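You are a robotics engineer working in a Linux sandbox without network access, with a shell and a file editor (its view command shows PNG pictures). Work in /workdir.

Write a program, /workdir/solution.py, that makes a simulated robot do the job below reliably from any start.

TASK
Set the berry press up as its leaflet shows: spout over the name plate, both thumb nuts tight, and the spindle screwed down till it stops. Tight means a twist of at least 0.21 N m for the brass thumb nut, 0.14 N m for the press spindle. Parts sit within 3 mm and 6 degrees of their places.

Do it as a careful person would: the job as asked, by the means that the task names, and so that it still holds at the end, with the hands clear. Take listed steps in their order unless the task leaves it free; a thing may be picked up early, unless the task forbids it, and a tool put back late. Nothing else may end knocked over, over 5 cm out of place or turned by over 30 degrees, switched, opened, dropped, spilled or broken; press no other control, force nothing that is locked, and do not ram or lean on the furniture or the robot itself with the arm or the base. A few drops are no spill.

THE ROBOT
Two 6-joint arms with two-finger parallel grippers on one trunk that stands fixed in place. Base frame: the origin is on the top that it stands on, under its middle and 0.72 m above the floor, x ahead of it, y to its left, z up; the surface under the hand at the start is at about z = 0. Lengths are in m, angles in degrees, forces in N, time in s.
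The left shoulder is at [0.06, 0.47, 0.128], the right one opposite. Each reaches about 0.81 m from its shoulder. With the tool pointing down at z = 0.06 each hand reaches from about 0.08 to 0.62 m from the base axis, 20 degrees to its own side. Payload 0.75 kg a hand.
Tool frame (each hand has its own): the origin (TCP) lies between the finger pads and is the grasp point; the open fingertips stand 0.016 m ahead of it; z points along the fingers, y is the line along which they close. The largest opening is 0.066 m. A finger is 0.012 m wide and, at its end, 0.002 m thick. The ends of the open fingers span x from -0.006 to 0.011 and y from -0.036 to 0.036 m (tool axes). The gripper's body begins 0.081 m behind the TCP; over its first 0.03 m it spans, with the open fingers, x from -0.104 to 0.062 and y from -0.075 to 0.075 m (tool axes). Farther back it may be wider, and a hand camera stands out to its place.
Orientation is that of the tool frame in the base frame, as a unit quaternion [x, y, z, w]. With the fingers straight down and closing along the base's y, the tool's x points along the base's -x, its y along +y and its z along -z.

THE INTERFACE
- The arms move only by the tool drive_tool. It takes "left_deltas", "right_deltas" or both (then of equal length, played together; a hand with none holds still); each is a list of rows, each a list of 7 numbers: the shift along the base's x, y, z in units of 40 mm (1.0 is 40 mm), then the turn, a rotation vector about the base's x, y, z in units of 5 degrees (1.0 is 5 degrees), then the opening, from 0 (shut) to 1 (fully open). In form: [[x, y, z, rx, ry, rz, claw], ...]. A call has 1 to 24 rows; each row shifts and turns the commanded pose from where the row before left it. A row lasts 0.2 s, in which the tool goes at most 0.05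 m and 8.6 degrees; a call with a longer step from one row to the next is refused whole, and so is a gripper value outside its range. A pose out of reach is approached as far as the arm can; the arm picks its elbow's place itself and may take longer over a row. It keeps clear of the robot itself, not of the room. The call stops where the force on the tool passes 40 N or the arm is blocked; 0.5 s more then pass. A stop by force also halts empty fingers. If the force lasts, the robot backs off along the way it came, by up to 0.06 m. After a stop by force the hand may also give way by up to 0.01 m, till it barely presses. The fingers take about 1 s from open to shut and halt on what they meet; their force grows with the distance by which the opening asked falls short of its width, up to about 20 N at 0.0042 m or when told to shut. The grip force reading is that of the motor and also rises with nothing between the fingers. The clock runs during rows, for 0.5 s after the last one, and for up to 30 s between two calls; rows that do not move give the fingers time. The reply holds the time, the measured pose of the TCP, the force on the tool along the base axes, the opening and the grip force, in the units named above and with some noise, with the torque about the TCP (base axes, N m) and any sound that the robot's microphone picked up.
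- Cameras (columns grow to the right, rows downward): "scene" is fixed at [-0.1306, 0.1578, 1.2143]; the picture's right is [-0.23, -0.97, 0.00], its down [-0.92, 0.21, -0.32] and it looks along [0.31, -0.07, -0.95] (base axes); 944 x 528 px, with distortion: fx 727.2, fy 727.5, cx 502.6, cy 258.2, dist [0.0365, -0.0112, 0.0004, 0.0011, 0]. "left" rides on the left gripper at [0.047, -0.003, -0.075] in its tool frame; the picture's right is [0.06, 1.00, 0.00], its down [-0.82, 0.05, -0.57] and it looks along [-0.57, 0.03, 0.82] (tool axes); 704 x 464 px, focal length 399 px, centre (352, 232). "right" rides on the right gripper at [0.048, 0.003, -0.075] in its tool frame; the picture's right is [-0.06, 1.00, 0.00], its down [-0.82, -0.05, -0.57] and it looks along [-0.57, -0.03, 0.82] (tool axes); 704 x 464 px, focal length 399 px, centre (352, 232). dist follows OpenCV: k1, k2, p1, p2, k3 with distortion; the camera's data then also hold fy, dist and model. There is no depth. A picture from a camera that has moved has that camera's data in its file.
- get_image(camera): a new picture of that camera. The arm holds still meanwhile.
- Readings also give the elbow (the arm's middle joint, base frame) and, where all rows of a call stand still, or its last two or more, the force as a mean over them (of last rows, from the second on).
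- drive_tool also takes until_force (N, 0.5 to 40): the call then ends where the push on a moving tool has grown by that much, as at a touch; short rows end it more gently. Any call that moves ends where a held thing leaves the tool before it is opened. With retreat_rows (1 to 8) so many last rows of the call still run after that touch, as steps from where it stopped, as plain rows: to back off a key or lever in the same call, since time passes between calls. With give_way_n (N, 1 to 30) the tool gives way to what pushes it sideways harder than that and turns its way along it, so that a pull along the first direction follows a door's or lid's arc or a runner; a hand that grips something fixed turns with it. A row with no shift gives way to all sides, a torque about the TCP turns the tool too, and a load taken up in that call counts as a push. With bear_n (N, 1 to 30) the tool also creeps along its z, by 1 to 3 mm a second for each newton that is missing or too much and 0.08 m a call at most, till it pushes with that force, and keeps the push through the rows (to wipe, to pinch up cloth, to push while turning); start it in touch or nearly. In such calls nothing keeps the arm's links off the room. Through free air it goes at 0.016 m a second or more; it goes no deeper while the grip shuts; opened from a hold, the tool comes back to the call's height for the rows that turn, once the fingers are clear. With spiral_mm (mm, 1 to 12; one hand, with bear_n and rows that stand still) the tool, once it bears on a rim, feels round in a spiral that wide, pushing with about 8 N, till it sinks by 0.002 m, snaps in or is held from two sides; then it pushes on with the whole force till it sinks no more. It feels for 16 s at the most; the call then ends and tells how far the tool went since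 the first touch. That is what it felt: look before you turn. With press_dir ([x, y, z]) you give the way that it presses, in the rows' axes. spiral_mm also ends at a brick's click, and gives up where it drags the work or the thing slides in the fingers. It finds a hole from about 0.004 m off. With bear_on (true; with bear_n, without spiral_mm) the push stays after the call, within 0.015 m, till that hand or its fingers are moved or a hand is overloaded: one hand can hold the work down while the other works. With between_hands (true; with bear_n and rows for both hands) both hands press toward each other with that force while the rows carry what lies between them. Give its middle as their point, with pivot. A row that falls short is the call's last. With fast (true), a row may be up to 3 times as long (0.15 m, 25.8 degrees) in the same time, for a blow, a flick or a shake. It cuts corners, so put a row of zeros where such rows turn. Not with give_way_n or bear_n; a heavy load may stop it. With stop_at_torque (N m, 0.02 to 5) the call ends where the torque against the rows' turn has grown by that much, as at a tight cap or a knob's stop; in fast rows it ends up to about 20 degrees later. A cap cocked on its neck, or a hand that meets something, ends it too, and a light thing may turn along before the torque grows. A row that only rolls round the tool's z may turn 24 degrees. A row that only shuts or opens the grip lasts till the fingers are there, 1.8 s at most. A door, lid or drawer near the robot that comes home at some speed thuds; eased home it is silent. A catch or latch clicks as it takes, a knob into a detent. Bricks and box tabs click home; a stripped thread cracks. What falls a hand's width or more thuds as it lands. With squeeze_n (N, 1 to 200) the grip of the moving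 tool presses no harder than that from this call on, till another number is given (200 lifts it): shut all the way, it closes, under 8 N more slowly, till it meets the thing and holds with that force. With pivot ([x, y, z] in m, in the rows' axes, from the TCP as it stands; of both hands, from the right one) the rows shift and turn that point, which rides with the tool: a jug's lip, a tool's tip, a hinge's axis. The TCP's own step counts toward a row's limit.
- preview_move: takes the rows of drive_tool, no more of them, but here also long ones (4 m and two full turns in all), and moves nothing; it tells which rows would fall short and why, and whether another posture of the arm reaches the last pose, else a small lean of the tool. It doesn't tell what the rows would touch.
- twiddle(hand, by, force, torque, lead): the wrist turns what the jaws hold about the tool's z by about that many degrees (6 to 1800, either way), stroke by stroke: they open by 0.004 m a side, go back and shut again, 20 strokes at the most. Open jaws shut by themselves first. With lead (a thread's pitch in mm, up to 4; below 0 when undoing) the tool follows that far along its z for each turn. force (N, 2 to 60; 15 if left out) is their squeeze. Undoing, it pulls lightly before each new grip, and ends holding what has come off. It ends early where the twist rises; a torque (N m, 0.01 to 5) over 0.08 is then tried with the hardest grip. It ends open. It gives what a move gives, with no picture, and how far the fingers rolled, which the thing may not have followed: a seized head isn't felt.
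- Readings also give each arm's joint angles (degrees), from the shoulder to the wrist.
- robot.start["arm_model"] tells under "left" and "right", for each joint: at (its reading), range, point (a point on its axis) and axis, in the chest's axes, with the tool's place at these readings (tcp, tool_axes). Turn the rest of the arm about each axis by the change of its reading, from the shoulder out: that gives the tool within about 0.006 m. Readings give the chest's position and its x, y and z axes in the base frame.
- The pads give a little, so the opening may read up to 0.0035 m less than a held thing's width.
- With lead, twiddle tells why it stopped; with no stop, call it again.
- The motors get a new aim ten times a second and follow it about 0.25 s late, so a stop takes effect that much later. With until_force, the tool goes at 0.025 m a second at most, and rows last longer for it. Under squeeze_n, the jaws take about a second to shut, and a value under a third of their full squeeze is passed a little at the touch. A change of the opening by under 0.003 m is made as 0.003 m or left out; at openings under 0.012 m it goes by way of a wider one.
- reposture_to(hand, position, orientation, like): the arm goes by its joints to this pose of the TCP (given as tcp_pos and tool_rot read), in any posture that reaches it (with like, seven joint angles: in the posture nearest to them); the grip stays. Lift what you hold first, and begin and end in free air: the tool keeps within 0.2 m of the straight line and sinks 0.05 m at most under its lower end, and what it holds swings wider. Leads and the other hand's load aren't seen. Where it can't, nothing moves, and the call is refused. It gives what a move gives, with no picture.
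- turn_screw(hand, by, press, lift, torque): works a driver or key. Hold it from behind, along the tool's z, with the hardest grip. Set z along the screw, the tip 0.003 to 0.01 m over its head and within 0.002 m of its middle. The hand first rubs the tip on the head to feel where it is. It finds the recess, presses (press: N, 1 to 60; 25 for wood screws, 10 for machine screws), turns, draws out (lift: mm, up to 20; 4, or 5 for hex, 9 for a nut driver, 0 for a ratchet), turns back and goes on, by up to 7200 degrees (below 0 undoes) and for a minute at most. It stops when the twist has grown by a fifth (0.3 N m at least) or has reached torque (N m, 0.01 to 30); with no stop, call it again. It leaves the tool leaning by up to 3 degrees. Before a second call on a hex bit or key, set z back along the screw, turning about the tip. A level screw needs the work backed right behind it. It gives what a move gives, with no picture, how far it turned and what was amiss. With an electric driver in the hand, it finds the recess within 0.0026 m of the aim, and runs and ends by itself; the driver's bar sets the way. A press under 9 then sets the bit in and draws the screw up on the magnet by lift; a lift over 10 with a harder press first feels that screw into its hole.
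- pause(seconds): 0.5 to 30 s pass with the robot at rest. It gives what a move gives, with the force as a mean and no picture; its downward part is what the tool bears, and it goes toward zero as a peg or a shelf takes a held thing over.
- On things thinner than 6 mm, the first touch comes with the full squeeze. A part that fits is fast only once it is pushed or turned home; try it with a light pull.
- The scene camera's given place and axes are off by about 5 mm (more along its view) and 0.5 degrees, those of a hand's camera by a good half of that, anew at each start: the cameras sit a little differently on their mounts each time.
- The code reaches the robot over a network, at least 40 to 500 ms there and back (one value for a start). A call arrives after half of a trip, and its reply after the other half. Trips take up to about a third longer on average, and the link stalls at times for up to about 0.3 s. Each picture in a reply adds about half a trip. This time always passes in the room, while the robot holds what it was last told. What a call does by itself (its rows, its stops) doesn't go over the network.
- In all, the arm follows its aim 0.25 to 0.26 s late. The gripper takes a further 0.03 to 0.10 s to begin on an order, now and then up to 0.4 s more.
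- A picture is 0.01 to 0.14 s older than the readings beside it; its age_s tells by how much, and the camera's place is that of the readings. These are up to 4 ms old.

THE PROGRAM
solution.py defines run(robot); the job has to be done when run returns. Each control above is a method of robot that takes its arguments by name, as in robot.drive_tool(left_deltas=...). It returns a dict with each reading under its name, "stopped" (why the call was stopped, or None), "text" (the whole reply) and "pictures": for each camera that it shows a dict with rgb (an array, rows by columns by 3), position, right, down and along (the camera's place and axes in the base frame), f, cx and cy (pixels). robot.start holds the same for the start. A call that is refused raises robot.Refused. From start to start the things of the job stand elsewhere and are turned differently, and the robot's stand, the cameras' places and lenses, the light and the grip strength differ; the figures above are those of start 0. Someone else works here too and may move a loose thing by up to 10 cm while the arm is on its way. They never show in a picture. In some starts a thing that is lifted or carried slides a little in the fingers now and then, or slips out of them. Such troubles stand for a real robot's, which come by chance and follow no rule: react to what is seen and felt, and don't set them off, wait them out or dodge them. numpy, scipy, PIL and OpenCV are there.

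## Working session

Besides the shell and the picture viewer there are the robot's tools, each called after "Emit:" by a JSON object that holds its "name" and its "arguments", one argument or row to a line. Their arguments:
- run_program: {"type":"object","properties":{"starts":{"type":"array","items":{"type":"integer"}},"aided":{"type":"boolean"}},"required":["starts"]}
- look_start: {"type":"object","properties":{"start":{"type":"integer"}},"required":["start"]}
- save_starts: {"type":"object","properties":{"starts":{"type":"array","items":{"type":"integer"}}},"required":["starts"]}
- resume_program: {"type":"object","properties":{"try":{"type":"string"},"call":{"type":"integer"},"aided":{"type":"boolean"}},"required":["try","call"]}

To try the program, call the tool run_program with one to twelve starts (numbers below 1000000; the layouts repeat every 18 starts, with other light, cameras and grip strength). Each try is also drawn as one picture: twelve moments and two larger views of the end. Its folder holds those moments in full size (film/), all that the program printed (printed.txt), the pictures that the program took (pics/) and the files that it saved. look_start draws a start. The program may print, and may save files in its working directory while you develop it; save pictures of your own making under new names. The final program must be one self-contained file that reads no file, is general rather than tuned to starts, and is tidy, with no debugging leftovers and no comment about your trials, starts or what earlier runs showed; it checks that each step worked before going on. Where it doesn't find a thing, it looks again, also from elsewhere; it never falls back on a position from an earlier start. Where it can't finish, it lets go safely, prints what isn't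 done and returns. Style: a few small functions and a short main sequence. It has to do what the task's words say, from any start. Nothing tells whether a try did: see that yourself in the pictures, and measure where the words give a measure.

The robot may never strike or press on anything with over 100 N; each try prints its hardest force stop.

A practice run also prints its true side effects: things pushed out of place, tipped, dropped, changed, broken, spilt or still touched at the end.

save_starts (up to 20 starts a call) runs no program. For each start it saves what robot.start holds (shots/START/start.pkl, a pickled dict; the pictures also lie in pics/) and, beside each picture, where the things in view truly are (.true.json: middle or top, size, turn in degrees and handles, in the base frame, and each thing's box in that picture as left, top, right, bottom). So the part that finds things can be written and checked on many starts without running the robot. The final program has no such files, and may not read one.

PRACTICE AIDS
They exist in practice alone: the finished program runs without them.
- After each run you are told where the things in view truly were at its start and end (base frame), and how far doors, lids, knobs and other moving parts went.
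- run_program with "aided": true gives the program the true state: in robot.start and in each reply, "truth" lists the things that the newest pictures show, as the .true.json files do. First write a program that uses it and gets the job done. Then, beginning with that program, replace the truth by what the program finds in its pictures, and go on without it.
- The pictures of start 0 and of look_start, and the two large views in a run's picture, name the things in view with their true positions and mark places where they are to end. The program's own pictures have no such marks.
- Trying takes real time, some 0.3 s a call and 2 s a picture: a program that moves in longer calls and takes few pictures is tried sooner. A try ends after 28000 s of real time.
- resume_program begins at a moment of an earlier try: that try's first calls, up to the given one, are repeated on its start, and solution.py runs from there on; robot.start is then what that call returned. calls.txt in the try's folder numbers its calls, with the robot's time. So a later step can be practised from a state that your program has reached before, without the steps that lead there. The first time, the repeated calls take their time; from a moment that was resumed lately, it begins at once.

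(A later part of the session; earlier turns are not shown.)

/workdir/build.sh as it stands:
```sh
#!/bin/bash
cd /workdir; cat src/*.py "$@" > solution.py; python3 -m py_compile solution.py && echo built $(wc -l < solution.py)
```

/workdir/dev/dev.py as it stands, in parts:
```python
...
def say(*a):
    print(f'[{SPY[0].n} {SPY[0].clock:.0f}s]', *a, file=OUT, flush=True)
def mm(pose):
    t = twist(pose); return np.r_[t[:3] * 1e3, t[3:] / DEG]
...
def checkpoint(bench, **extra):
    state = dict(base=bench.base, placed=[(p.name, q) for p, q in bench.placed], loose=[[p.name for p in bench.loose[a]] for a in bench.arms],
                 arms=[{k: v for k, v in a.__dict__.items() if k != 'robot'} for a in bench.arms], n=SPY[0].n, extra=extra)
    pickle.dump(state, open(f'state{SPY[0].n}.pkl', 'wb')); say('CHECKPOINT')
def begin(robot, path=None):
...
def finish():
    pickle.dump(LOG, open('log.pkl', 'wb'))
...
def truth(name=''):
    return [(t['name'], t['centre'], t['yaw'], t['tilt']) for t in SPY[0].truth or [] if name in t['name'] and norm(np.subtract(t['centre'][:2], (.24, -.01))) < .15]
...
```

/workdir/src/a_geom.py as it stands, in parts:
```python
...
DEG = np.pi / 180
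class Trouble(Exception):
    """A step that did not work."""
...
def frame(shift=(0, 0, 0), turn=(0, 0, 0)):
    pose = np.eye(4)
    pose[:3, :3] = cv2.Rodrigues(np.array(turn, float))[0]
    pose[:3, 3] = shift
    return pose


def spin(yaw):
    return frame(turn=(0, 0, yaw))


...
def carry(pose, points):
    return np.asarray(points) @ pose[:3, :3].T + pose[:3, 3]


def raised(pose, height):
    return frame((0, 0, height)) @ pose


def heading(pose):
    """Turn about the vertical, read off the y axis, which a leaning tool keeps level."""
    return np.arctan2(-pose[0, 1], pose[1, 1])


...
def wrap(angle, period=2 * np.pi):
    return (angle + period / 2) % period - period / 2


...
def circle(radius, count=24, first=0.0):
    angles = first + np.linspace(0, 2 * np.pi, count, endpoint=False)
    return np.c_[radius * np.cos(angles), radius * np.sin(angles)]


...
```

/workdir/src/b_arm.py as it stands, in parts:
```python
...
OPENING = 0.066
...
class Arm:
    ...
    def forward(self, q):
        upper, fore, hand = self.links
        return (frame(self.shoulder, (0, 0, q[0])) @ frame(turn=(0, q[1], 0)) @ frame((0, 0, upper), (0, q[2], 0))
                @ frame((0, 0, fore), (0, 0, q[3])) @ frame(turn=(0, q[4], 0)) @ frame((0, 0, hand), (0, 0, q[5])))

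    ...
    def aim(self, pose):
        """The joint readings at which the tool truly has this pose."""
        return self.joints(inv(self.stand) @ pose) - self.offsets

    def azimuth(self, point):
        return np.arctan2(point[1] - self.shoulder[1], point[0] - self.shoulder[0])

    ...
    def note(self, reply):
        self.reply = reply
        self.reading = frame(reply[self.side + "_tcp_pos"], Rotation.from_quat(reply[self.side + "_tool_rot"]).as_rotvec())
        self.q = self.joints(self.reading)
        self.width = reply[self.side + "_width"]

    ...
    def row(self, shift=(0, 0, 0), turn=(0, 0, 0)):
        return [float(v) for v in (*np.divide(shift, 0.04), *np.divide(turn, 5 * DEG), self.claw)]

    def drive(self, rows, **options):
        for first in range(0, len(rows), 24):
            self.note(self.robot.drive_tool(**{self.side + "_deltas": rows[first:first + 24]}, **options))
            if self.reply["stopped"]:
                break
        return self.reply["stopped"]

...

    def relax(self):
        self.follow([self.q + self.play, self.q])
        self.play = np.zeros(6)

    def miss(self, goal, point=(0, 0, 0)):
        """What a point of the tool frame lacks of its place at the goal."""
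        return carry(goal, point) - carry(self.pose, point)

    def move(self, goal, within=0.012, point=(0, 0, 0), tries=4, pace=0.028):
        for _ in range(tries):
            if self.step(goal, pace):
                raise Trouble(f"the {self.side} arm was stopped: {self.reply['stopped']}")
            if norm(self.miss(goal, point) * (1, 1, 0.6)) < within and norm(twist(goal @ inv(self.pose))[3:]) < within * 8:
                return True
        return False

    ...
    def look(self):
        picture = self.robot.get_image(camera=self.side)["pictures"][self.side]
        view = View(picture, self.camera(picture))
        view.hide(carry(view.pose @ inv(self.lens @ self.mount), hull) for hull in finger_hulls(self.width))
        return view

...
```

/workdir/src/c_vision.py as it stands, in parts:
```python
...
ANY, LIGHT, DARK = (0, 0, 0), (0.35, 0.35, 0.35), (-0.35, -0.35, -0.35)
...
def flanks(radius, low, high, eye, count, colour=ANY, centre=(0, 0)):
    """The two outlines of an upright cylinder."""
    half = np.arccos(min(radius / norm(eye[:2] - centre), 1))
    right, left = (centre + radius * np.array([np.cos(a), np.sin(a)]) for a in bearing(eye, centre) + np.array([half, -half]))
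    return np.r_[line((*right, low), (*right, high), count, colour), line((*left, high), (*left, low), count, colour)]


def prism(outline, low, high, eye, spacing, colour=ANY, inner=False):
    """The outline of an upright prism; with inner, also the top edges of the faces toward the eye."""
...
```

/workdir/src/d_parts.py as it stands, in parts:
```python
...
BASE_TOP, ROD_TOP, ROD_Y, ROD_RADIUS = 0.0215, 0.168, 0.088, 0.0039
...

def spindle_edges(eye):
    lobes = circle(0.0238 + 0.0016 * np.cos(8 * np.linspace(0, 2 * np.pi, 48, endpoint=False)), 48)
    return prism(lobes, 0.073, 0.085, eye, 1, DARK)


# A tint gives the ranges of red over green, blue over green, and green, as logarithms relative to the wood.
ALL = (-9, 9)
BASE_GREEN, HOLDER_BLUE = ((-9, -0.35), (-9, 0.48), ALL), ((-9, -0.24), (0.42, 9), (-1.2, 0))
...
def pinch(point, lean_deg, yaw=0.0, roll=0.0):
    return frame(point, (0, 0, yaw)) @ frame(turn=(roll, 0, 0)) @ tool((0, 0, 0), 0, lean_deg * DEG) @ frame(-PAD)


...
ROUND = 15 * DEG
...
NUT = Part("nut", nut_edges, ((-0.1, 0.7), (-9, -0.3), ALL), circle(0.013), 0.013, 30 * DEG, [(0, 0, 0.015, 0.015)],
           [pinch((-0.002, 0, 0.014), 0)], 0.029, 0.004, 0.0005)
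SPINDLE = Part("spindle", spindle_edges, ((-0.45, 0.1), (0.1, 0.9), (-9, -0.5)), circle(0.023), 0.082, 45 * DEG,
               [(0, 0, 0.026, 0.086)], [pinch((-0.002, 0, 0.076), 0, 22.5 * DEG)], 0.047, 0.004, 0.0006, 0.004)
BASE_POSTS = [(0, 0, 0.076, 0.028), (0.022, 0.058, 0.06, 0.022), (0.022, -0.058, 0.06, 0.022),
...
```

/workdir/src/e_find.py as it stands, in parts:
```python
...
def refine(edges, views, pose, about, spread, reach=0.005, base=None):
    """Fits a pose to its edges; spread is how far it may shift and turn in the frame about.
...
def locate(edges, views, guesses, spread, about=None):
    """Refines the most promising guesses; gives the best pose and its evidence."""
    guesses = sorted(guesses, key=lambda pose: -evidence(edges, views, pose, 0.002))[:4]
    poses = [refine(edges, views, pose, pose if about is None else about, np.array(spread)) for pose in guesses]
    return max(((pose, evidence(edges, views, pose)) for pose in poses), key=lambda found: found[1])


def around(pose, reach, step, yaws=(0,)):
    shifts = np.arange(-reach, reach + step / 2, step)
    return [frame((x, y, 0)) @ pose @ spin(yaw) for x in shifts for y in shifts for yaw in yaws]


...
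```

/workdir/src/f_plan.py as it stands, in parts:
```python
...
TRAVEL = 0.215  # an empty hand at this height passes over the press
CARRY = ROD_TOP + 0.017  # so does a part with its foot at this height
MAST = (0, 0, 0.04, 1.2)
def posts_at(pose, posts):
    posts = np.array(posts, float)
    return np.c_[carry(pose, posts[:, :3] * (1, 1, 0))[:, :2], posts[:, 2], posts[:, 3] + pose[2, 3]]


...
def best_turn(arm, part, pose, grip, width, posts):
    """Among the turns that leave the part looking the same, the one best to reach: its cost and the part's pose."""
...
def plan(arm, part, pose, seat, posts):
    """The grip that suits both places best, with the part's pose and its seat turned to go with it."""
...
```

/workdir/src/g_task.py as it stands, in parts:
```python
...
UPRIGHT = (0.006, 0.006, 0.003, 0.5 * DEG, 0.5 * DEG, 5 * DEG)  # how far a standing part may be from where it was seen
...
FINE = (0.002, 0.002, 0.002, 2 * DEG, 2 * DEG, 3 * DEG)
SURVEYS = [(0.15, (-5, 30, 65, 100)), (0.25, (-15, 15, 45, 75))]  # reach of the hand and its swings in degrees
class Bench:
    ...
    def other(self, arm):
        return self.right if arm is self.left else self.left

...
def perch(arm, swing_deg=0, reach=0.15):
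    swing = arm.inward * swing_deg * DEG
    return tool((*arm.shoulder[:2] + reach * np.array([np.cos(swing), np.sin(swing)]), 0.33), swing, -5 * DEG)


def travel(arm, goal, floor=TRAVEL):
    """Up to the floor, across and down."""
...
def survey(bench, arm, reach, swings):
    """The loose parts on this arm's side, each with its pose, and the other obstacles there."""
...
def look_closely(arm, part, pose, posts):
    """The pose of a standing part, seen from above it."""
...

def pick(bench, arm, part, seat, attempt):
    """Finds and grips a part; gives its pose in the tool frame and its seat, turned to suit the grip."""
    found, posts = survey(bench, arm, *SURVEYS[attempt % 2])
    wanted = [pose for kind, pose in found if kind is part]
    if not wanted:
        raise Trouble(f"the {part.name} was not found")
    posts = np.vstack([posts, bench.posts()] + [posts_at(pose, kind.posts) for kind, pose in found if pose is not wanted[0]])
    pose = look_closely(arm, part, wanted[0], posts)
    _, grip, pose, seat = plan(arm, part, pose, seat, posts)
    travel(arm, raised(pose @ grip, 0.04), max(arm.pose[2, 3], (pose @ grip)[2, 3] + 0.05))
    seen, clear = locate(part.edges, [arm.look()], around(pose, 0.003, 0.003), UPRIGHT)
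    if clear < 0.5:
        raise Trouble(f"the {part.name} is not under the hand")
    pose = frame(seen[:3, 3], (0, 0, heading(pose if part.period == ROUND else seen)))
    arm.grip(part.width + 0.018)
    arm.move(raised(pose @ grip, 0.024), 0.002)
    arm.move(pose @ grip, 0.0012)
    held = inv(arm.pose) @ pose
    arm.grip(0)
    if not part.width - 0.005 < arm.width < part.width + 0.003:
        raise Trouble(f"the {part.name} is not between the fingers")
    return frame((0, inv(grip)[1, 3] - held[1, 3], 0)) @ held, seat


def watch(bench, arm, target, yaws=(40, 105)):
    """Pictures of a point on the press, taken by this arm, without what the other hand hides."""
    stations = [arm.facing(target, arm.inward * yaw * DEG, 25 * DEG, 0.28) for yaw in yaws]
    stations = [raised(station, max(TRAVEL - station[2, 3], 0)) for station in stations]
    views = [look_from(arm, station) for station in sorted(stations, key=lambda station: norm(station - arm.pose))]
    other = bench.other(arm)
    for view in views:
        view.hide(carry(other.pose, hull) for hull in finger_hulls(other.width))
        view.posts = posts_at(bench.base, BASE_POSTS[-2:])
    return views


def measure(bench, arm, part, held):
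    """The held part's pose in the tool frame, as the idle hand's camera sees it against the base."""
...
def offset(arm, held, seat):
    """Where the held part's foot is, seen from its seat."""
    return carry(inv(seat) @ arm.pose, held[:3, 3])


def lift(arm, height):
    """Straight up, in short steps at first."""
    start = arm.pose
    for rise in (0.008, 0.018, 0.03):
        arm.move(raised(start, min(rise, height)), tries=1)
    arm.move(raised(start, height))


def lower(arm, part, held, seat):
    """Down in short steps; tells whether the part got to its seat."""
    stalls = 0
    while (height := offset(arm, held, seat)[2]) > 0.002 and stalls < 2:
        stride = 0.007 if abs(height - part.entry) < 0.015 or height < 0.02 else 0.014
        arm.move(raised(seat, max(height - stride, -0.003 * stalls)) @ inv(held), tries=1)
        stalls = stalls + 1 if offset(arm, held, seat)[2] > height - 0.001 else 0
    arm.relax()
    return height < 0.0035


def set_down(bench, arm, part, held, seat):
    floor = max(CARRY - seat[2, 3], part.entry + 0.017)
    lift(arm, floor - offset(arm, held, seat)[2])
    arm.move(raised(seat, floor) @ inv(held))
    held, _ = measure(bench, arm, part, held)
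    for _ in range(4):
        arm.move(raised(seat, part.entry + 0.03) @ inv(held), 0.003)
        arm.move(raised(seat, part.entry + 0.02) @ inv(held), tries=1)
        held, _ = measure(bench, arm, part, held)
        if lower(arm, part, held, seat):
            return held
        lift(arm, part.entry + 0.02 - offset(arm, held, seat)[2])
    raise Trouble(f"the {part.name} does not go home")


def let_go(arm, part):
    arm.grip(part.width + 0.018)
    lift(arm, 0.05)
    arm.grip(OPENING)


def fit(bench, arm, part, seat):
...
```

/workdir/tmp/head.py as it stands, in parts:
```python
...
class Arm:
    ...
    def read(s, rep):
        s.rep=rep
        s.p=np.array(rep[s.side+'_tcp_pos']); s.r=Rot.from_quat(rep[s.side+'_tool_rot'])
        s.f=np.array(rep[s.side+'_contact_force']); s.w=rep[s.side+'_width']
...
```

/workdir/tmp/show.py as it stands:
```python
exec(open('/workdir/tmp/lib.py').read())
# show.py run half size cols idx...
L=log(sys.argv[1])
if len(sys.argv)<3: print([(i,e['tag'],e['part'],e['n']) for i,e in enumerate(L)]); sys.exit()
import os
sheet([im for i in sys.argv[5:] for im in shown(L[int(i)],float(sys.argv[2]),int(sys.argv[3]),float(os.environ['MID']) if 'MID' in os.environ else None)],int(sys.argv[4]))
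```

View /workdir/tmp/m.png

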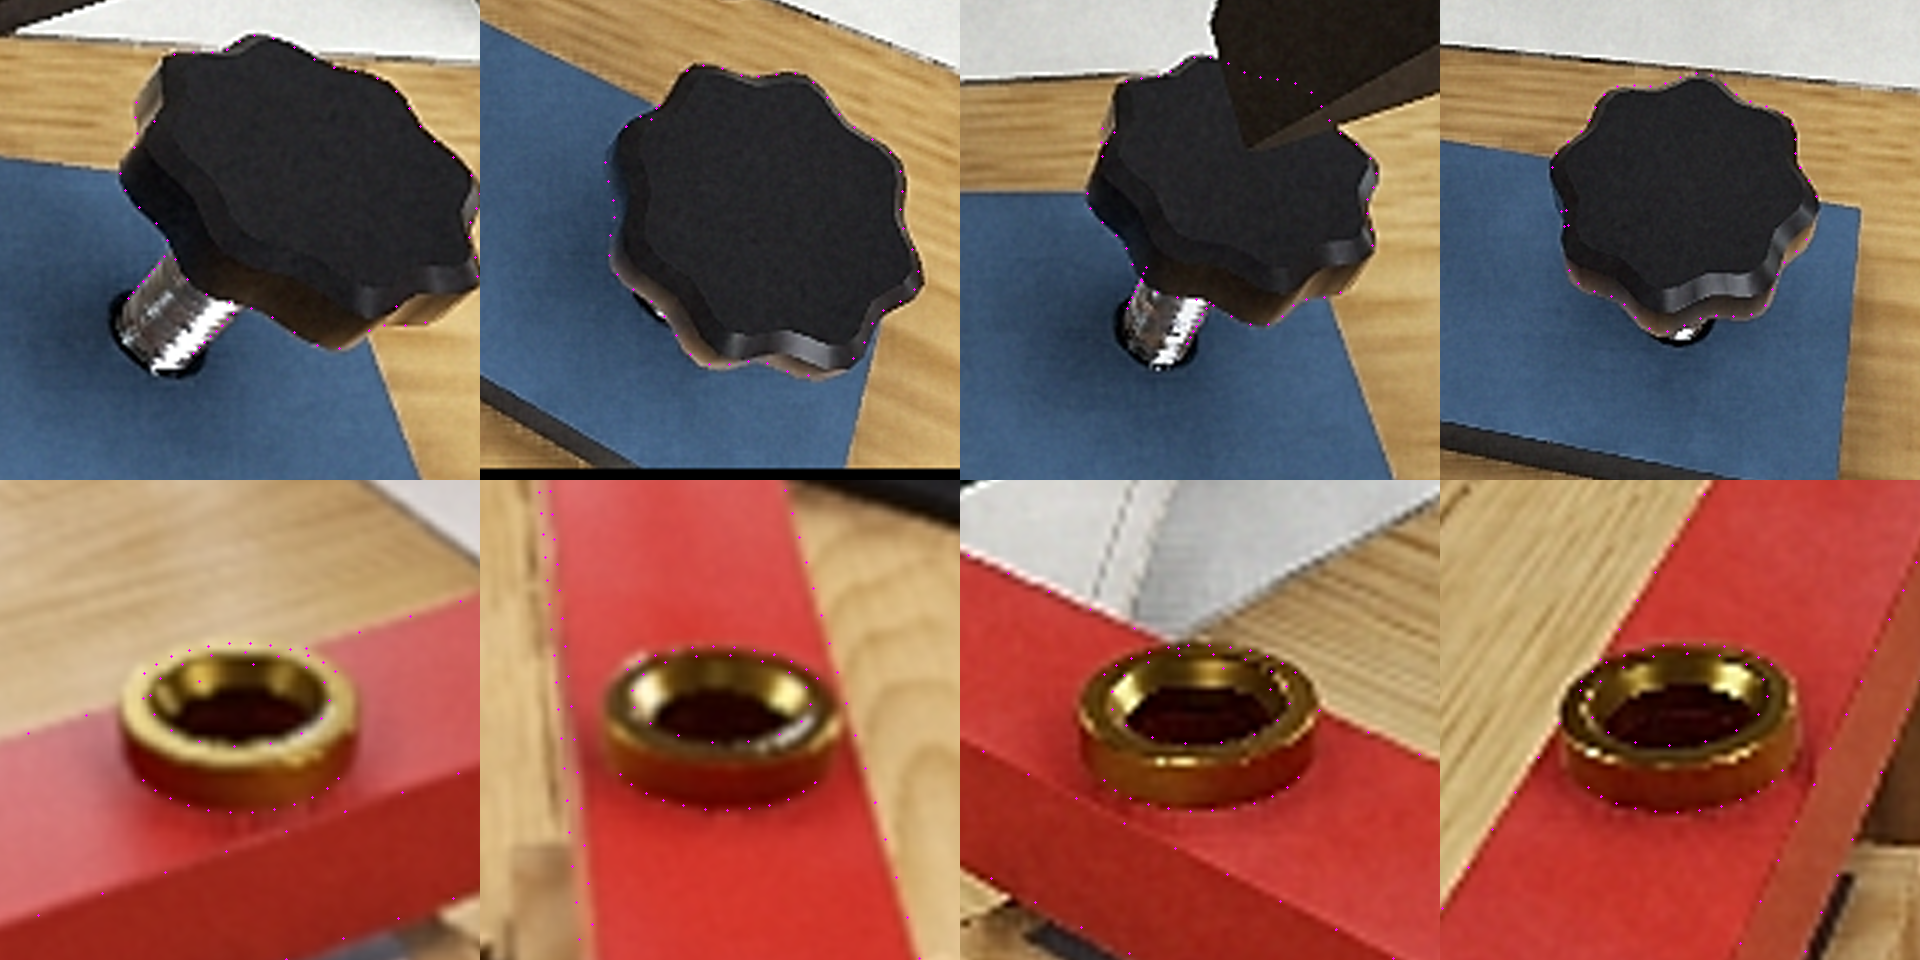

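```bash
cd /workdir && python3 - <<'EOF'
p='src/d_parts.py'; s=open(p).read()
a=s.index('def spindle_edges'); b=s.index('# A tint')
s=s[:a]+'''def spindle_edges(eye):
    lobes = circle(0.0236 + 0.00165 * np.cos(8 * np.linspace(0, 2 * np.pi, 48, endpoint=False)), 48)
    shaft = flanks(0.0068, 0.004, 0.068 - 0.024 * (eye[2] - 0.07) / norm(eye[:2]), eye, 16 * (eye[2] < 0.07 + 1.2 * norm(eye[:2])))
    return np.r_[prism(lobes, 0.0733, 0.085, eye, 1, DARK), shaft]


'''+s[b:]
s=s.replace("[pinch((-0.002, 0, 0.014), 0)], 0.029, 0.004, 0.0005)","[pinch((-0.003 * np.sin(lean * DEG), 0, 0.014), lean) for lean in (0, 10, 20, 30)], 0.029, 0.008, 0.0005)")
s=s.replace("[pinch((-0.002, 0, 0.076), 0, 22.5 * DEG)], 0.047, 0.004, 0.0006, 0.004)","[pinch((0, 0, 0.076), lean, 22.5 * DEG) for lean in (0, 8, 16, 24)], 0.047, 0.024, 0.0006, 0.003)")
open(p,'w').write(s)

p='src/g_task.py'; s=open(p).read()
a=s.index('def pick('); b=s.index('def watch')
s=s[:a]+'''def reach_round(arm, part, pose, grip):
    """Puts the open fingers round a standing part, after a last look at it; gives its pose."""
    travel(arm, raised(pose @ grip, 0.04), max(arm.pose[2, 3], (pose @ grip)[2, 3] + 0.05))
    seen, clear = locate(part.edges, [arm.look()], around(pose, 0.003, 0.003), UPRIGHT)
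    if clear < 0.5:
        raise Trouble(f"the {part.name} is not under the hand")
    pose = frame(seen[:3, 3], (0, 0, heading(pose if part.period == ROUND else seen)))
    arm.grip(part.width + 0.018)
    arm.move(raised(pose @ grip, 0.024), 0.002)
    arm.move(pose @ grip, 0.0012)
    return pose


def pick(bench, arm, part, seat, attempt):
    """Finds and grips a part; gives its pose in the tool frame and its seat, turned to suit the grip."""
    found, posts = survey(bench, arm, *SURVEYS[attempt % 2])
    wanted = [pose for kind, pose in found if kind is part]
    if not wanted:
        raise Trouble(f"the {part.name} was not found")
    posts = np.vstack([posts, bench.posts()] + [posts_at(pose, kind.posts) for kind, pose in found if pose is not wanted[0]])
    pose = look_closely(arm, part, wanted[0], posts)
    _, grip, pose, seat = plan(arm, part, pose, seat, posts)
    pose = reach_round(arm, part, pose, grip)
    held = inv(arm.pose) @ pose
    arm.grip(0)
    if not part.width - 0.005 < arm.width < part.width + 0.003:
        raise Trouble(f"the {part.name} is not between the fingers")
    return frame((0, inv(grip)[1, 3] - held[1, 3], 0)) @ held, seat


'''+s[b:]
a=s.index('def lower'); b=s.index('def set_down')
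s=s[:a]+'''def lower(arm, part, held, seat):
    """Down in steps, short ones where it may touch; tells whether the part got to its seat."""
    stalls = 0
    while (height := offset(arm, held, seat)[2]) > 0.002 and stalls < 4:
        stride = np.clip(0.5 * min(abs(height - part.entry), height + 0.004), 0.004, 0.014)
        arm.move(raised(seat, max(height - stride, 0) - 0.001 * stalls) @ inv(held), tries=1)
        stalls = stalls + 1 if offset(arm, held, seat)[2] > height - 0.0007 else 0
    arm.relax()
    return height < 0.0035


'''+s[b:]
s=s.replace("""    floor = max(CARRY - seat[2, 3], part.entry + 0.017)
    lift(arm, floor - offset(arm, held, seat)[2])
    arm.move(raised(seat, floor) @ inv(held))""","""    floor = max(CARRY - seat[2, 3], part.entry + 0.025)
    lift(arm, floor - offset(arm, held, seat)[2])
    arm.move(raised(seat, floor) @ inv(held))""")
s=s.replace("""    arm.move(raised(start, height))
""","""    arm.move(raised(start, height), 0.004)
""")
open(p,'w').write(s)
p='src/f_plan.py'; s=open(p).read()
s=s.replace("CARRY = ROD_TOP + 0.017","CARRY = ROD_TOP + 0.025")
open(p,'w').write(s)
EOF
cat > dev/e1.py <<'EOF'
def gauge(bench, arm, part, pose, tag=''):
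    views = watch(bench, bench.other(arm), carry(pose, (0, 0, part.face_z))) + [arm.look()]
    p, c = locate(part.edges, views, [raised(pose, z) @ spin(y) for z in np.arange(-.014, .005, .002) for y in part.yaws], FINE)
    p = refine(part.edges, views, p, p, np.array(FINE), 0.003, bench.base)
    say('gauge', tag, mm(inv(bench.base) @ p), round(c, 2), 'in hand', mm(inv(arm.pose) @ p)[:3], truth(part.name))
    return p
def tw(arm, **kw):
    r = arm.robot.twiddle(hand=arm.side, **kw); arm.note(r); arm.play = np.zeros(6); arm.claw = min(arm.width / OPENING, 1)
    say('twiddle', kw, r['text'].split('chest axes')[1].splitlines()[1:], arm.width, arm.q / DEG)
    return r['stopped']
def screw(bench, arm, part, pose, grip, pitch, torque, by=720):
    for bout in range(14):
        pose = frame(pose[:3, 3], (0, 0, heading(pose)))
        pose = best_turn(arm, part, pose, grip, OPENING, np.array([MAST]))[1]
        pose = reach_round(arm, part, pose, grip)
        say('before', mm(inv(arm.pose) @ pose)[:3])
        stopped = tw(arm, by=by, lead=pitch, torque=torque)
        pose = gauge(bench, arm, part, pose, bout)
        if stopped: break
    lift(arm, .04)
    checkpoint(bench, pose=pose)
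    return pose
def run(robot):
    bench, X = begin(robot, '/workdir/runs/022_start0/state550.pkl')
    try:
        def at(z, y=0): return bench.base @ frame((0, y, z))
        far = fit(bench, bench.right, NUT, at(.160, ROD_Y))
        screw(bench, bench.left, NUT, far, pinch((-.002, 0, .016), 0), 1.25, .27)
        travel(bench.left, perch(bench.left, 65))
        near = fit(bench, bench.right, NUT, at(.160, -ROD_Y))
        screw(bench, bench.right, NUT, near, pinch((-.002, 0, .016), 0), 1.25, .27, 1080)
        arm, part = bench.right, SPINDLE
        held, seat = pick(bench, arm, part, at(.135), 0)
        lift(arm, .195 - (arm.pose @ held)[2, 3])
        arm.move(raised(seat, .055) @ inv(held), .005)
        held, _ = measure(bench, arm, part, held)
        arm.move(raised(seat, .043) @ inv(held), .003)
        held, _ = measure(bench, arm, part, held)
        checkpoint(bench, held=held, seat=seat)
        lower(arm, part, held, seat)
        pose = gauge(bench, arm, part, arm.pose @ held, 'in')
        let_go(arm, part)
        pose = gauge(bench, arm, part, pose, 'free')
        checkpoint(bench, pose=pose)
        screw(bench, arm, part, pose, pinch((-0.002, 0, 0.076), 0, 22.5 * DEG), 2, .19)
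    finally:
        finish()
EOF
./build.sh dev/dev.py dev/e1.py
```

```text
built 1079
```

Emit:
{"name": "resume_program", "arguments": {
  "try": "022_start0",
  "call": 550,
  "aided": true
}}

```text
start 0: the program ran to its end; ended at 2096 s after 408 calls; force stops 0; side effects: none; picture: runs/025_start0/film.png
truly, at the start (base frame, m): juice pan middle [0.17, 0.199, 0.013], turned -102.0 degrees; slatted press drum middle [0.213, 0.406, 0.038], turned -96.0 degrees; pressing plate middle [0.386, 0.297, 0.018], turned -108.0 degrees; pressure block middle [0.355, 0.16, 0.02], turned -90.0 degrees; red yoke middle [0.181, -0.3, 0.012], turned -96.0 degrees; oak column middle [0.325, -0.305, 0.082], turned -99.0 degrees; oak column middle [0.316, -0.365, 0.082], turned -99.0 degrees; press spindle middle [0.303, -0.449, 0.047], turned -99.0 degrees; brass thumb nut middle [0.274, -0.213, 0.008], turned -94.0 degrees; brass thumb nut middle [0.369, -0.23, 0.008], turned -120.0 degrees; carousel leaflet middle [0.485, -0.46, 0.133], turned 85.0 degrees; spindle holder middle [0.314, -0.38, 0.023], turned -99.0 degrees; press leaflet middle [0.572, 0.376, 0.133], turned -95.0 degrees
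truly, at the end (base frame, m): juice pan middle [0.236, -0.018, 0.037], turned -97.0 degrees; slatted press drum middle [0.253, -0.019, 0.066], turned -150.0 degrees; pressing plate middle [0.25, -0.02, 0.096], turned -121.0 degrees; pressure block middle [0.25, -0.019, 0.11], turned -95.0 degrees; red yoke middle [0.249, -0.019, 0.148], turned -95.0 degrees; oak column middle [0.242, -0.107, 0.08], turned -79.0 degrees; oak column middle [0.257, 0.069, 0.08], turned -82.0 degrees; press spindle middle [0.249, -0.019, 0.174], turned -41.0 degrees; brass thumb nut middle [0.257, 0.069, 0.162], turned 10.0 degrees; brass thumb nut middle [0.242, -0.106, 0.162], turned -35.0 degrees; spindle holder middle [0.314, -0.38, 0.023], turned -98.0 degrees; press leaflet middle [0.572, 0.376, 0.133], turned -95.0 degrees
```

```bash
cd /workdir; cat runs/025_start0/dev.txt; python3 tmp/show.py 025_start0
```

```text
[559 819s] survey [('nut', [269.0, -214.0]), ('nut', [364.0, -232.0]), ('spindle', [295.0, -451.0])]
[562 826s] plan nut 1.25 tilt 20 yaws 100 54
[565 831s] pre-grasp [ 0.  -0.4  0.2  0.   0.   0.5] 0.89
[571 838s] gripped 0.0288
[582 854s] measure nut moved [  0.4  -0.4  -1.   -3.9  -0.1 -14.2] at [ -3.   87.  181.4  -3.    0.4  74.6] 0.87
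[589 862s] measure nut moved [-0.2  0.2 -0.1 -0.3 -0.6  1.3] at [ -1.2  89.3 185.8   0.8  -0.2  58.7] 0.82
[595 869s] lower (-1.5 0.0 17.3) (0.3 0.9 14.7) (-0.6 -0.2 5.3) (0.6 0.2 6.0) (-0.3 0.2 -0.1)
[610 892s] PLACED nut [ -0.3  89.  160.4   0.6  -0.5  58.5] [('brass thumb nut', [0.257, 0.069, 0.169], -149.0, 0)]
[610 892s] CHECKPOINT
[613 897s] pre-grasp [-0.2 -0.1 -1.4 -0.1  0.4 -6.2] 0.91
[618 903s] before [ 1.3 -0.2 20.2]
[619 984s] twiddle {'by': 720, 'lead': 1.25, 'torque': 0.27} ['fingers rolled: 720.0', 'strokes: 6'] 0.0657 [-63.4  29.2  64.9  -0.3  87.1 171.4]
[624 989s] gauge 0 [ -0.9  88.4 158.    0.5  -1.  -63.6] 0.93 in hand [ 0.8  0.4 17.2] [('brass thumb nut', [0.257, 0.069, 0.167], -143.0, 0)]
[629 1001s] pre-grasp [-0.1  0.6 -1.7  0.   0.5  0.3] 0.91
[634 1006s] before [ 0.5 -0.2 19.3]
[635 1074s] twiddle {'by': 720, 'lead': 1.25, 'torque': 0.27} ['fingers rolled: 720.0', 'strokes: 6'] 0.066 [-63.2  30.4  64.   -0.8  87.8   2.7]
[640 1079s] gauge 1 [ -0.7  89.  155.3   1.2   1.  -38.8] 0.94 in hand [ 1.5  0.5 14.9] [('brass thumb nut', [0.257, 0.069, 0.164], -148.0, 0)]
[644 1083s] pre-grasp [ 0.2 -0.4 -1.1 -0.   0.3 -0.4] 0.91
[651 1091s] before [-0.9  0.5 23. ]
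[652 1165s] twiddle {'by': 720, 'lead': 1.25, 'torque': 0.27} ['fingers rolled: 408.0', 'strokes: 5'] 0.066 [-63.8  29.1  65.7   0.4  85.8 155.4]
[657 1170s] gauge 2 [ -0.8  88.3 154.2   0.8  -1.  -52. ] 0.92 in hand [-0.6 -0.1 17.9] [('brass thumb nut', [0.257, 0.069, 0.163], 168.0, 0)]
[662 1182s] pre-grasp [-0.5  0.4 -1.3 -0.2  0.4 -0.5] 0.91
[667 1188s] before [ 1.4 -0.5 21.3]
[668 1216s] STOP twiddle the grip shut on nothing
[668 1216s] twiddle {'by': 720, 'lead': 1.25, 'torque': 0.27} ['fingers rolled: 160.0', 'strokes: 2', 'stopped: the grip shut on nothing'] 0.0384 [-64.1  28.3  68.4  -0.   83.9 -30.2]
[673 1222s] gauge 3 [ -0.3  89.  153.5   1.3  -0.5 -31.3] 0.84 in hand [-5.9  2.7 10.2] [('brass thumb nut', [0.257, 0.069, 0.162], 10.0, 0)]
[677 1226s] CHECKPOINT
[686 1241s] survey [('nut', [360.0, -235.0]), ('spindle', [294.0, -452.0])]
[689 1248s] plan nut 1.38 tilt 20 yaws 29 84
[692 1252s] pre-grasp [ 0.6 -0.9 -0.8 -0.  -0.2  1.5] 0.83
[697 1258s] gripped 0.0291
[707 1274s] measure nut moved [ 0.4  0.  -0.2  0.7 -0.9  3. ] at [ -3.  -86.1 188.8   1.7   0.2  87.6] 0.89
[715 1283s] measure nut moved [ 0.   0.1  0.5  4.4  0.1 11.8] at [  0.7 -87.9 189.6  -0.3  -0.3  77.6] 0.89
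[722 1291s] lower (0.2 -1.1 17.8) (0.2 -1.3 14.6) (-0.7 -0.2 11.0) (0.4 0.2 6.4) (0.8 0.1 3.0) (0.7 -0.5 0.8)
[737 1313s] PLACED nut [ -0.3 -87.5 160.5   0.6  -0.8  90.2] [('brass thumb nut', [0.257, 0.069, 0.162], 10.0, 0), ('brass thumb nut', [0.242, -0.106, 0.169], -50.0, 0)]
[737 1313s] CHECKPOINT
[740 1318s] pre-grasp [-0.1 -0.1 -0.7  0.   0.3 -0.4] 0.91
[744 1323s] before [ 0.6  0.4 22.6]
[745 1385s] twiddle {'by': 1080, 'lead': 1.25, 'torque': 0.27} ['fingers rolled: 860.0', 'strokes: 6'] 0.066 [ 63.6  20.7  76.7   2.7  81.  145.4]
[750 1390s] gauge 0 [ -0.5 -87.5 157.6  -0.1  -0.1  79.4] 0.9 in hand [ 0.4  0.3 16.8] [('brass thumb nut', [0.257, 0.069, 0.162], 10.0, 0), ('brass thumb nut', [0.242, -0.106, 0.166], 180.0, 0)]
[755 1401s] pre-grasp [-0.5 -0.  -0.7  0.   0.3  0.5] 0.91
[762 1409s] before [ 0.9 -0.3 21.3]
[763 1474s] twiddle {'by': 1080, 'lead': 1.25, 'torque': 0.27} ['fingers rolled: 1060.0', 'strokes: 7'] 0.045 [ 63.5  20.   76.5   3.   80.6 144.2]
[768 1479s] gauge 1 [ -0.9 -87.4 154.    0.3   0.5  87.9] 0.89 in hand [-1.3 -1.1 26.3] [('brass thumb nut', [0.257, 0.069, 0.162], 10.0, 0), ('brass thumb nut', [0.242, -0.106, 0.162], -161.0, 0)]
[773 1489s] pre-grasp [ 0.  -0.6 -0.9  0.   0.3  6.1] 0.91
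[782 1499s] before [ 1.6 -2.  18.8]
[783 1550s] STOP twiddle the twist at the wrist rose to the torque asked for
[783 1550s] twiddle {'by': 1080, 'lead': 1.25, 'torque': 0.27} ['fingers rolled: 297.0', 'strokes: 4', 'stopped: the twist at the wrist rose to the torque asked for'] 0.066 [63.8 20.  78.1  2.1 79.1 67.7]
[788 1556s] gauge 2 [ -0.3 -87.4 153.2   0.2  -0.   74.5] 0.82 in hand [ 0.5  0.4 18.9] [('brass thumb nut', [0.257, 0.069, 0.162], 10.0, 0), ('brass thumb nut', [0.242, -0.106, 0.162], -35.0, 0)]
[792 1560s] CHECKPOINT
[801 1575s] survey [('spindle', [296.0, -451.0])]
[804 1579s] plan spindle 0.18 tilt 8 yaws 14 62
[807 1582s] pre-grasp [ 2.6 -1.2 -3.  -0.1  0.1 -0.4] 0.8
[811 1587s] gripped 0.0444
[822 1604s] measure spindle moved [-1.1 -0.2 -3.7  0.5 -0.5  0.6] at [  1.4   3.  187.2  -0.5  -0.5  44.2] 0.81
[828 1610s] measure spindle moved [0.7 0.4 0.1 0.6 0.1 0.5] at [  0.7  -0.3 177.5  -0.7  -0.4  44.3] 0.79
[828 1610s] CHECKPOINT
[838 1621s] lower (-0.5 -1.4 32.9) (1.6 -0.7 31.4) (-0.3 0.6 27.6) (-0.4 0.5 23.9) (-0.3 0.9 16.6) (0.5 1.3 16.5) (1.1 1.7 16.1) (1.4 1.7 16.1) (1.5 1.7 16.0)
[843 1626s] gauge in [ -0.7  -0.6 152.2  -0.7   0.3  45.9] 0.86 in hand [15.1 -1.4 74.8] [('press spindle', [0.249, -0.019, 0.198], -48.0, 0)]
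[854 1639s] gauge free [ -0.3  -1.5 151.1  -0.6   0.5  90.9] 0.88 in hand [ 21.8  -4.7 123.8] [('press spindle', [0.249, -0.019, 0.198], -48.0, 0)]
[854 1639s] CHECKPOINT
[857 1644s] pre-grasp [-2.2  2.2 -3.  -0.  -0.1 -0.8] 0.61
[866 1653s] before [ 2.7 -7.3 81.3]
[867 1722s] twiddle {'by': 720, 'lead': 2, 'torque': 0.19} ['fingers rolled: 310.0', 'strokes: 5'] 0.0657 [ 66.9  39.2  49.2   4.   90.4 175.3]
[872 1727s] gauge 0 [ -0.9  -0.9 144.1   0.1  -0.8 135.5] 0.78 in hand [-2.4  1.  27.3] [('press spindle', [0.249, -0.019, 0.193], -3.0, 0)]
[880 1746s] pre-grasp [ 1.4  2.  -1.6 -0.1 -0.1  1. ] 0.81
[883 1749s] before [ 1.5 -1.8 80.8]
[884 1819s] twiddle {'by': 720, 'lead': 2, 'torque': 0.19} ['fingers rolled: 372.0', 'strokes: 5'] 0.066 [ 67.2  37.2  50.9   3.1  88.  175.3]
[889 1824s] gauge 1 [ -2.   -0.2 140.2   0.8   0.8 126.5] 0.75 in hand [-4.5 -0.9 39. ] [('press spindle', [0.249, -0.019, 0.186], -13.0, 0)]
[895 1840s] pre-grasp [-2.3  0.6 -1.3  0.  -0.1  0.6] 0.52
[901 1846s] before [ 0.4 -1.2 79. ]
[902 1916s] twiddle {'by': 720, 'lead': 2, 'torque': 0.19} ['fingers rolled: 466.0', 'strokes: 5'] 0.0657 [ 67.2  37.9  47.3   3.2  91.4 172.6]
[907 1922s] gauge 2 [ -1.7  -5.6 131.4  -1.8   2.5 119.6] 0.76 in hand [-9.6  1.5 61.1] [('press spindle', [0.249, -0.019, 0.179], -112.0, 0)]
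[915 1939s] pre-grasp [ 2.5  0.4  2.6  0.2  0.2 -1.2] 0.7
[924 1950s] before [ 4.3  3.2 41.5]
[925 2020s] twiddle {'by': 720, 'lead': 2, 'torque': 0.19} ['fingers rolled: 173.0', 'strokes: 5'] 0.066 [ 67.6  39.5  51.1   2.3  90.  167.4]
[930 2025s] gauge 3 [ -0.6   0.9 128.1   1.2  -1.4  82.7] 0.67 in hand [ 5.2  1.5 30.1] [('press spindle', [0.249, -0.019, 0.176], 78.0, 0)]
[939 2046s] pre-grasp [-1.1  3.3  1.4 -0.2 -0.1  0.2] 0.63
[948 2058s] before [-0.9  3.3 37. ]
[949 2086s] STOP twiddle the twist at the wrist rose to the torque asked for
[949 2086s] twiddle {'by': 720, 'lead': 2, 'torque': 0.19} ['fingers rolled: 111.0', 'strokes: 4', 'stopped: the twist at the wrist rose to the torque asked for'] 0.0567 [67.4 41.  46.4  2.6 95.1 -6.6]
[954 2091s] gauge 4 [ -2.7  -4.2 130.7  -0.8   1.6 161.5] 0.34 in hand [-2.9 -0.3 40.8] [('press spindle', [0.249, -0.019, 0.174], -41.0, 0)]
[958 2096s] CHECKPOINT
[(0, 'pre', 'nut', 565), (1, 'gauge', 'nut', 582), (2, 'gauge', 'nut', 589), (3, 'gauge', 'nut', 610), (4, 'pre', 'nut', 613), (5, 'gauge', 'nut', 624), (6, 'pre', 'nut', 629), (7, 'gauge', 'nut', 640), (8, 'pre', 'nut', 644), (9, 'gauge', 'nut', 657), (10, 'pre', 'nut', 662), (11, 'gauge', 'nut', 673), (12, 'pre', 'nut', 692), (13, 'gauge', 'nut', 707), (14, 'gauge', 'nut', 715), (15, 'gauge', 'nut', 737), (16, 'pre', 'nut', 740), (17, 'gauge', 'nut', 750), (18, 'pre', 'nut', 755), (19, 'gauge', 'nut', 768), (20, 'pre', 'nut', 773), (21, 'gauge', 'nut', 788), (22, 'pre', 'spindle', 807), (23, 'gauge', 'spindle', 822), (24, 'gauge', 'spindle', 828), (25, 'gauge', 'spindle', 843), (26, 'gauge', 'spindle', 854), (27, 'pre', 'spindle', 857), (28, 'gauge', 'spindle', 872), (29, 'pre', 'spindle', 880), (30, 'gauge', 'spindle', 889), (31, 'pre', 'spindle', 895), (32, 'gauge', 'spindle',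 907), (33, 'pre', 'spindle', 915), (34, 'gauge', 'spindle', 930), (35, 'pre', 'spindle', 939), (36, 'gauge', 'spindle', 954)]
```

```bash
cd /workdir
python3 - <<'EOF'
p='src/b_arm.py'; s=open(p).read()
s=s.replace('''    def relax(self):''','''    def roll(self, angle, sink=0.0, pace=7.9 * DEG, **options):
        """Turns the wrist alone, clockwise as seen from behind, while the hand sinks by so much."""
        start = self.q + self.play
        goal = start + self.aim(raised(self.pose, -sink)) - self.aim(self.pose)
        first, last = self.forward(start), self.forward(goal)
        count = int(abs(angle) / pace) + 1
        stopped = self.drive([self.row((last[:3, 3] - first[:3, 3]) / count, first[:3, 2] * angle / count)] * count + [self.row()], **options)
        self.play = np.zeros(6) if stopped else np.r_[goal[:5] - self.q[:5], 0]
        return stopped

    def relax(self):''')
open(p,'w').write(s)
p='src/d_parts.py'; s=open(p).read()
s=s.replace("0.047, 0.024, 0.0006, 0.003)","0.046, 0.008, 0.0006, 0.003)")
open(p,'w').write(s)
EOF
cat > dev/e1.py <<'EOF'
def gauge(bench, arm, part, pose, tag=''):
    views = watch(bench, bench.other(arm), carry(pose, (0, 0, part.face_z))) + [arm.look()]
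    p, c = locate(part.edges, views, [raised(pose, z) @ spin(y) for z in np.arange(-.006, .007, .002) for y in part.yaws], FINE)
    p = refine(part.edges, views, p, p, np.array(FINE), 0.003, bench.base)
    say('gauge', tag, mm(inv(bench.base) @ p), round(c, 2), 'in hand', mm(inv(arm.pose) @ p)[:3], truth(part.name))
    return p
def tz(arm): return np.round(arm.reply[arm.side + '_moment'][2], 2)
def screw(bench, arm, part, pose, grip, pitch, travel_, torque):
    pose = frame(pose[:3, 3], (0, 0, heading(pose)))
    yaw = heading(pose @ grip); want = arm.azimuth(pose[:3, 3]) + 90 * DEG
    pose = pose @ spin(want - yaw - wrap(want - yaw, part.period))
    pose = reach_round(arm, part, pose, grip)
    z0 = pose[2, 3]; sunk = 0
    for k in range(18):
        goal = raised(pose, -min(sunk, travel_)) @ grip
        m0 = arm.miss(goal)
        if norm(m0 * (1, 1, .6)) > .0015: arm.move(goal, .0015, tries=3)
        m1 = arm.miss(goal); q0 = arm.q[5]
        arm.grip(0); w = arm.width; t0 = tz(arm)
        stopped = arm.roll(np.pi, pitch / 2 + .0005, stop_at_torque=torque)
        turned = arm.q[5] - q0; t1 = tz(arm); w1 = arm.width; m2 = arm.miss(goal)
        sunk += pitch * turned / (2 * np.pi)
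        if stopped: break
        arm.grip(part.width + .014)
        arm.roll(-turned, pace=23 * DEG)
        arm.look()
        say(k, 'miss', m0 * 1e3, m1 * 1e3, m2 * 1e3, 'w', w, w1, 'T', t0, t1, 'turned', round(turned / DEG), truth(part.name)[-1:])
    say('end', k, 'miss', m0 * 1e3, m1 * 1e3, m2 * 1e3, 'w', w, w1, 'T', t0, t1, 'turned', round(turned / DEG))
    arm.grip(part.width + .014)
    pose = gauge(bench, arm, part, raised(pose, -travel_) @ spin(-turned))
    checkpoint(bench, pose=pose)
    return pose
def curve(bench, arm, part, limit):
    arm.roll(-60 * DEG if part is NUT else -45 * DEG, pace=23 * DEG); t0 = tz(arm); arm.grip(0); q0 = arm.q[5]; T = []
    for k in range(24):
        arm.drive([arm.row(turn=arm.reading[:3, 2] * (1 if k < 8 else 3) * DEG)])
        T.append(f'({(arm.q[5] - q0) / DEG:.1f} {tz(arm)} {arm.width * 1e3:.1f})')
        if abs(tz(arm) - t0) > limit: break
    say('curve', t0, *T); arm.grip(part.width + .014); arm.play *= 0; arm.look(); say(truth(part.name)); lift(arm, .03)
def run(robot):
    bench, X = begin(robot, '/workdir/runs/022_start0/state550.pkl')
    try:
        def at(z, y=0): return bench.base @ frame((0, y, z))
        far = fit(bench, bench.right, NUT, at(.160, ROD_Y))
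        screw(bench, bench.left, NUT, far, pinch((-.002, 0, .015), 0), .00125, .007, .25)
        curve(bench, bench.left, NUT, 2)
        travel(bench.left, perch(bench.left, 65))
        near = fit(bench, bench.right, NUT, at(.160, -ROD_Y))
        screw(bench, bench.right, NUT, near, pinch((-.002, 0, .015), 0), .00125, .007, .25)
        curve(bench, bench.right, NUT, 2)
        pose = fit(bench, bench.right, SPINDLE, at(.1515))
        screw(bench, bench.right, SPINDLE, pose, pinch((-0.002, 0, 0.076), 0, 22.5 * DEG), .006, .023, .18)
        curve(bench, bench.right, SPINDLE, 2)
    finally:
        finish()
EOF
./build.sh dev/dev.py dev/e1.py; MID=.06 python3 tmp/show.py 025_start0 .065 380 5 22 24 26 27 28 29 
```

```text
built 1097
```

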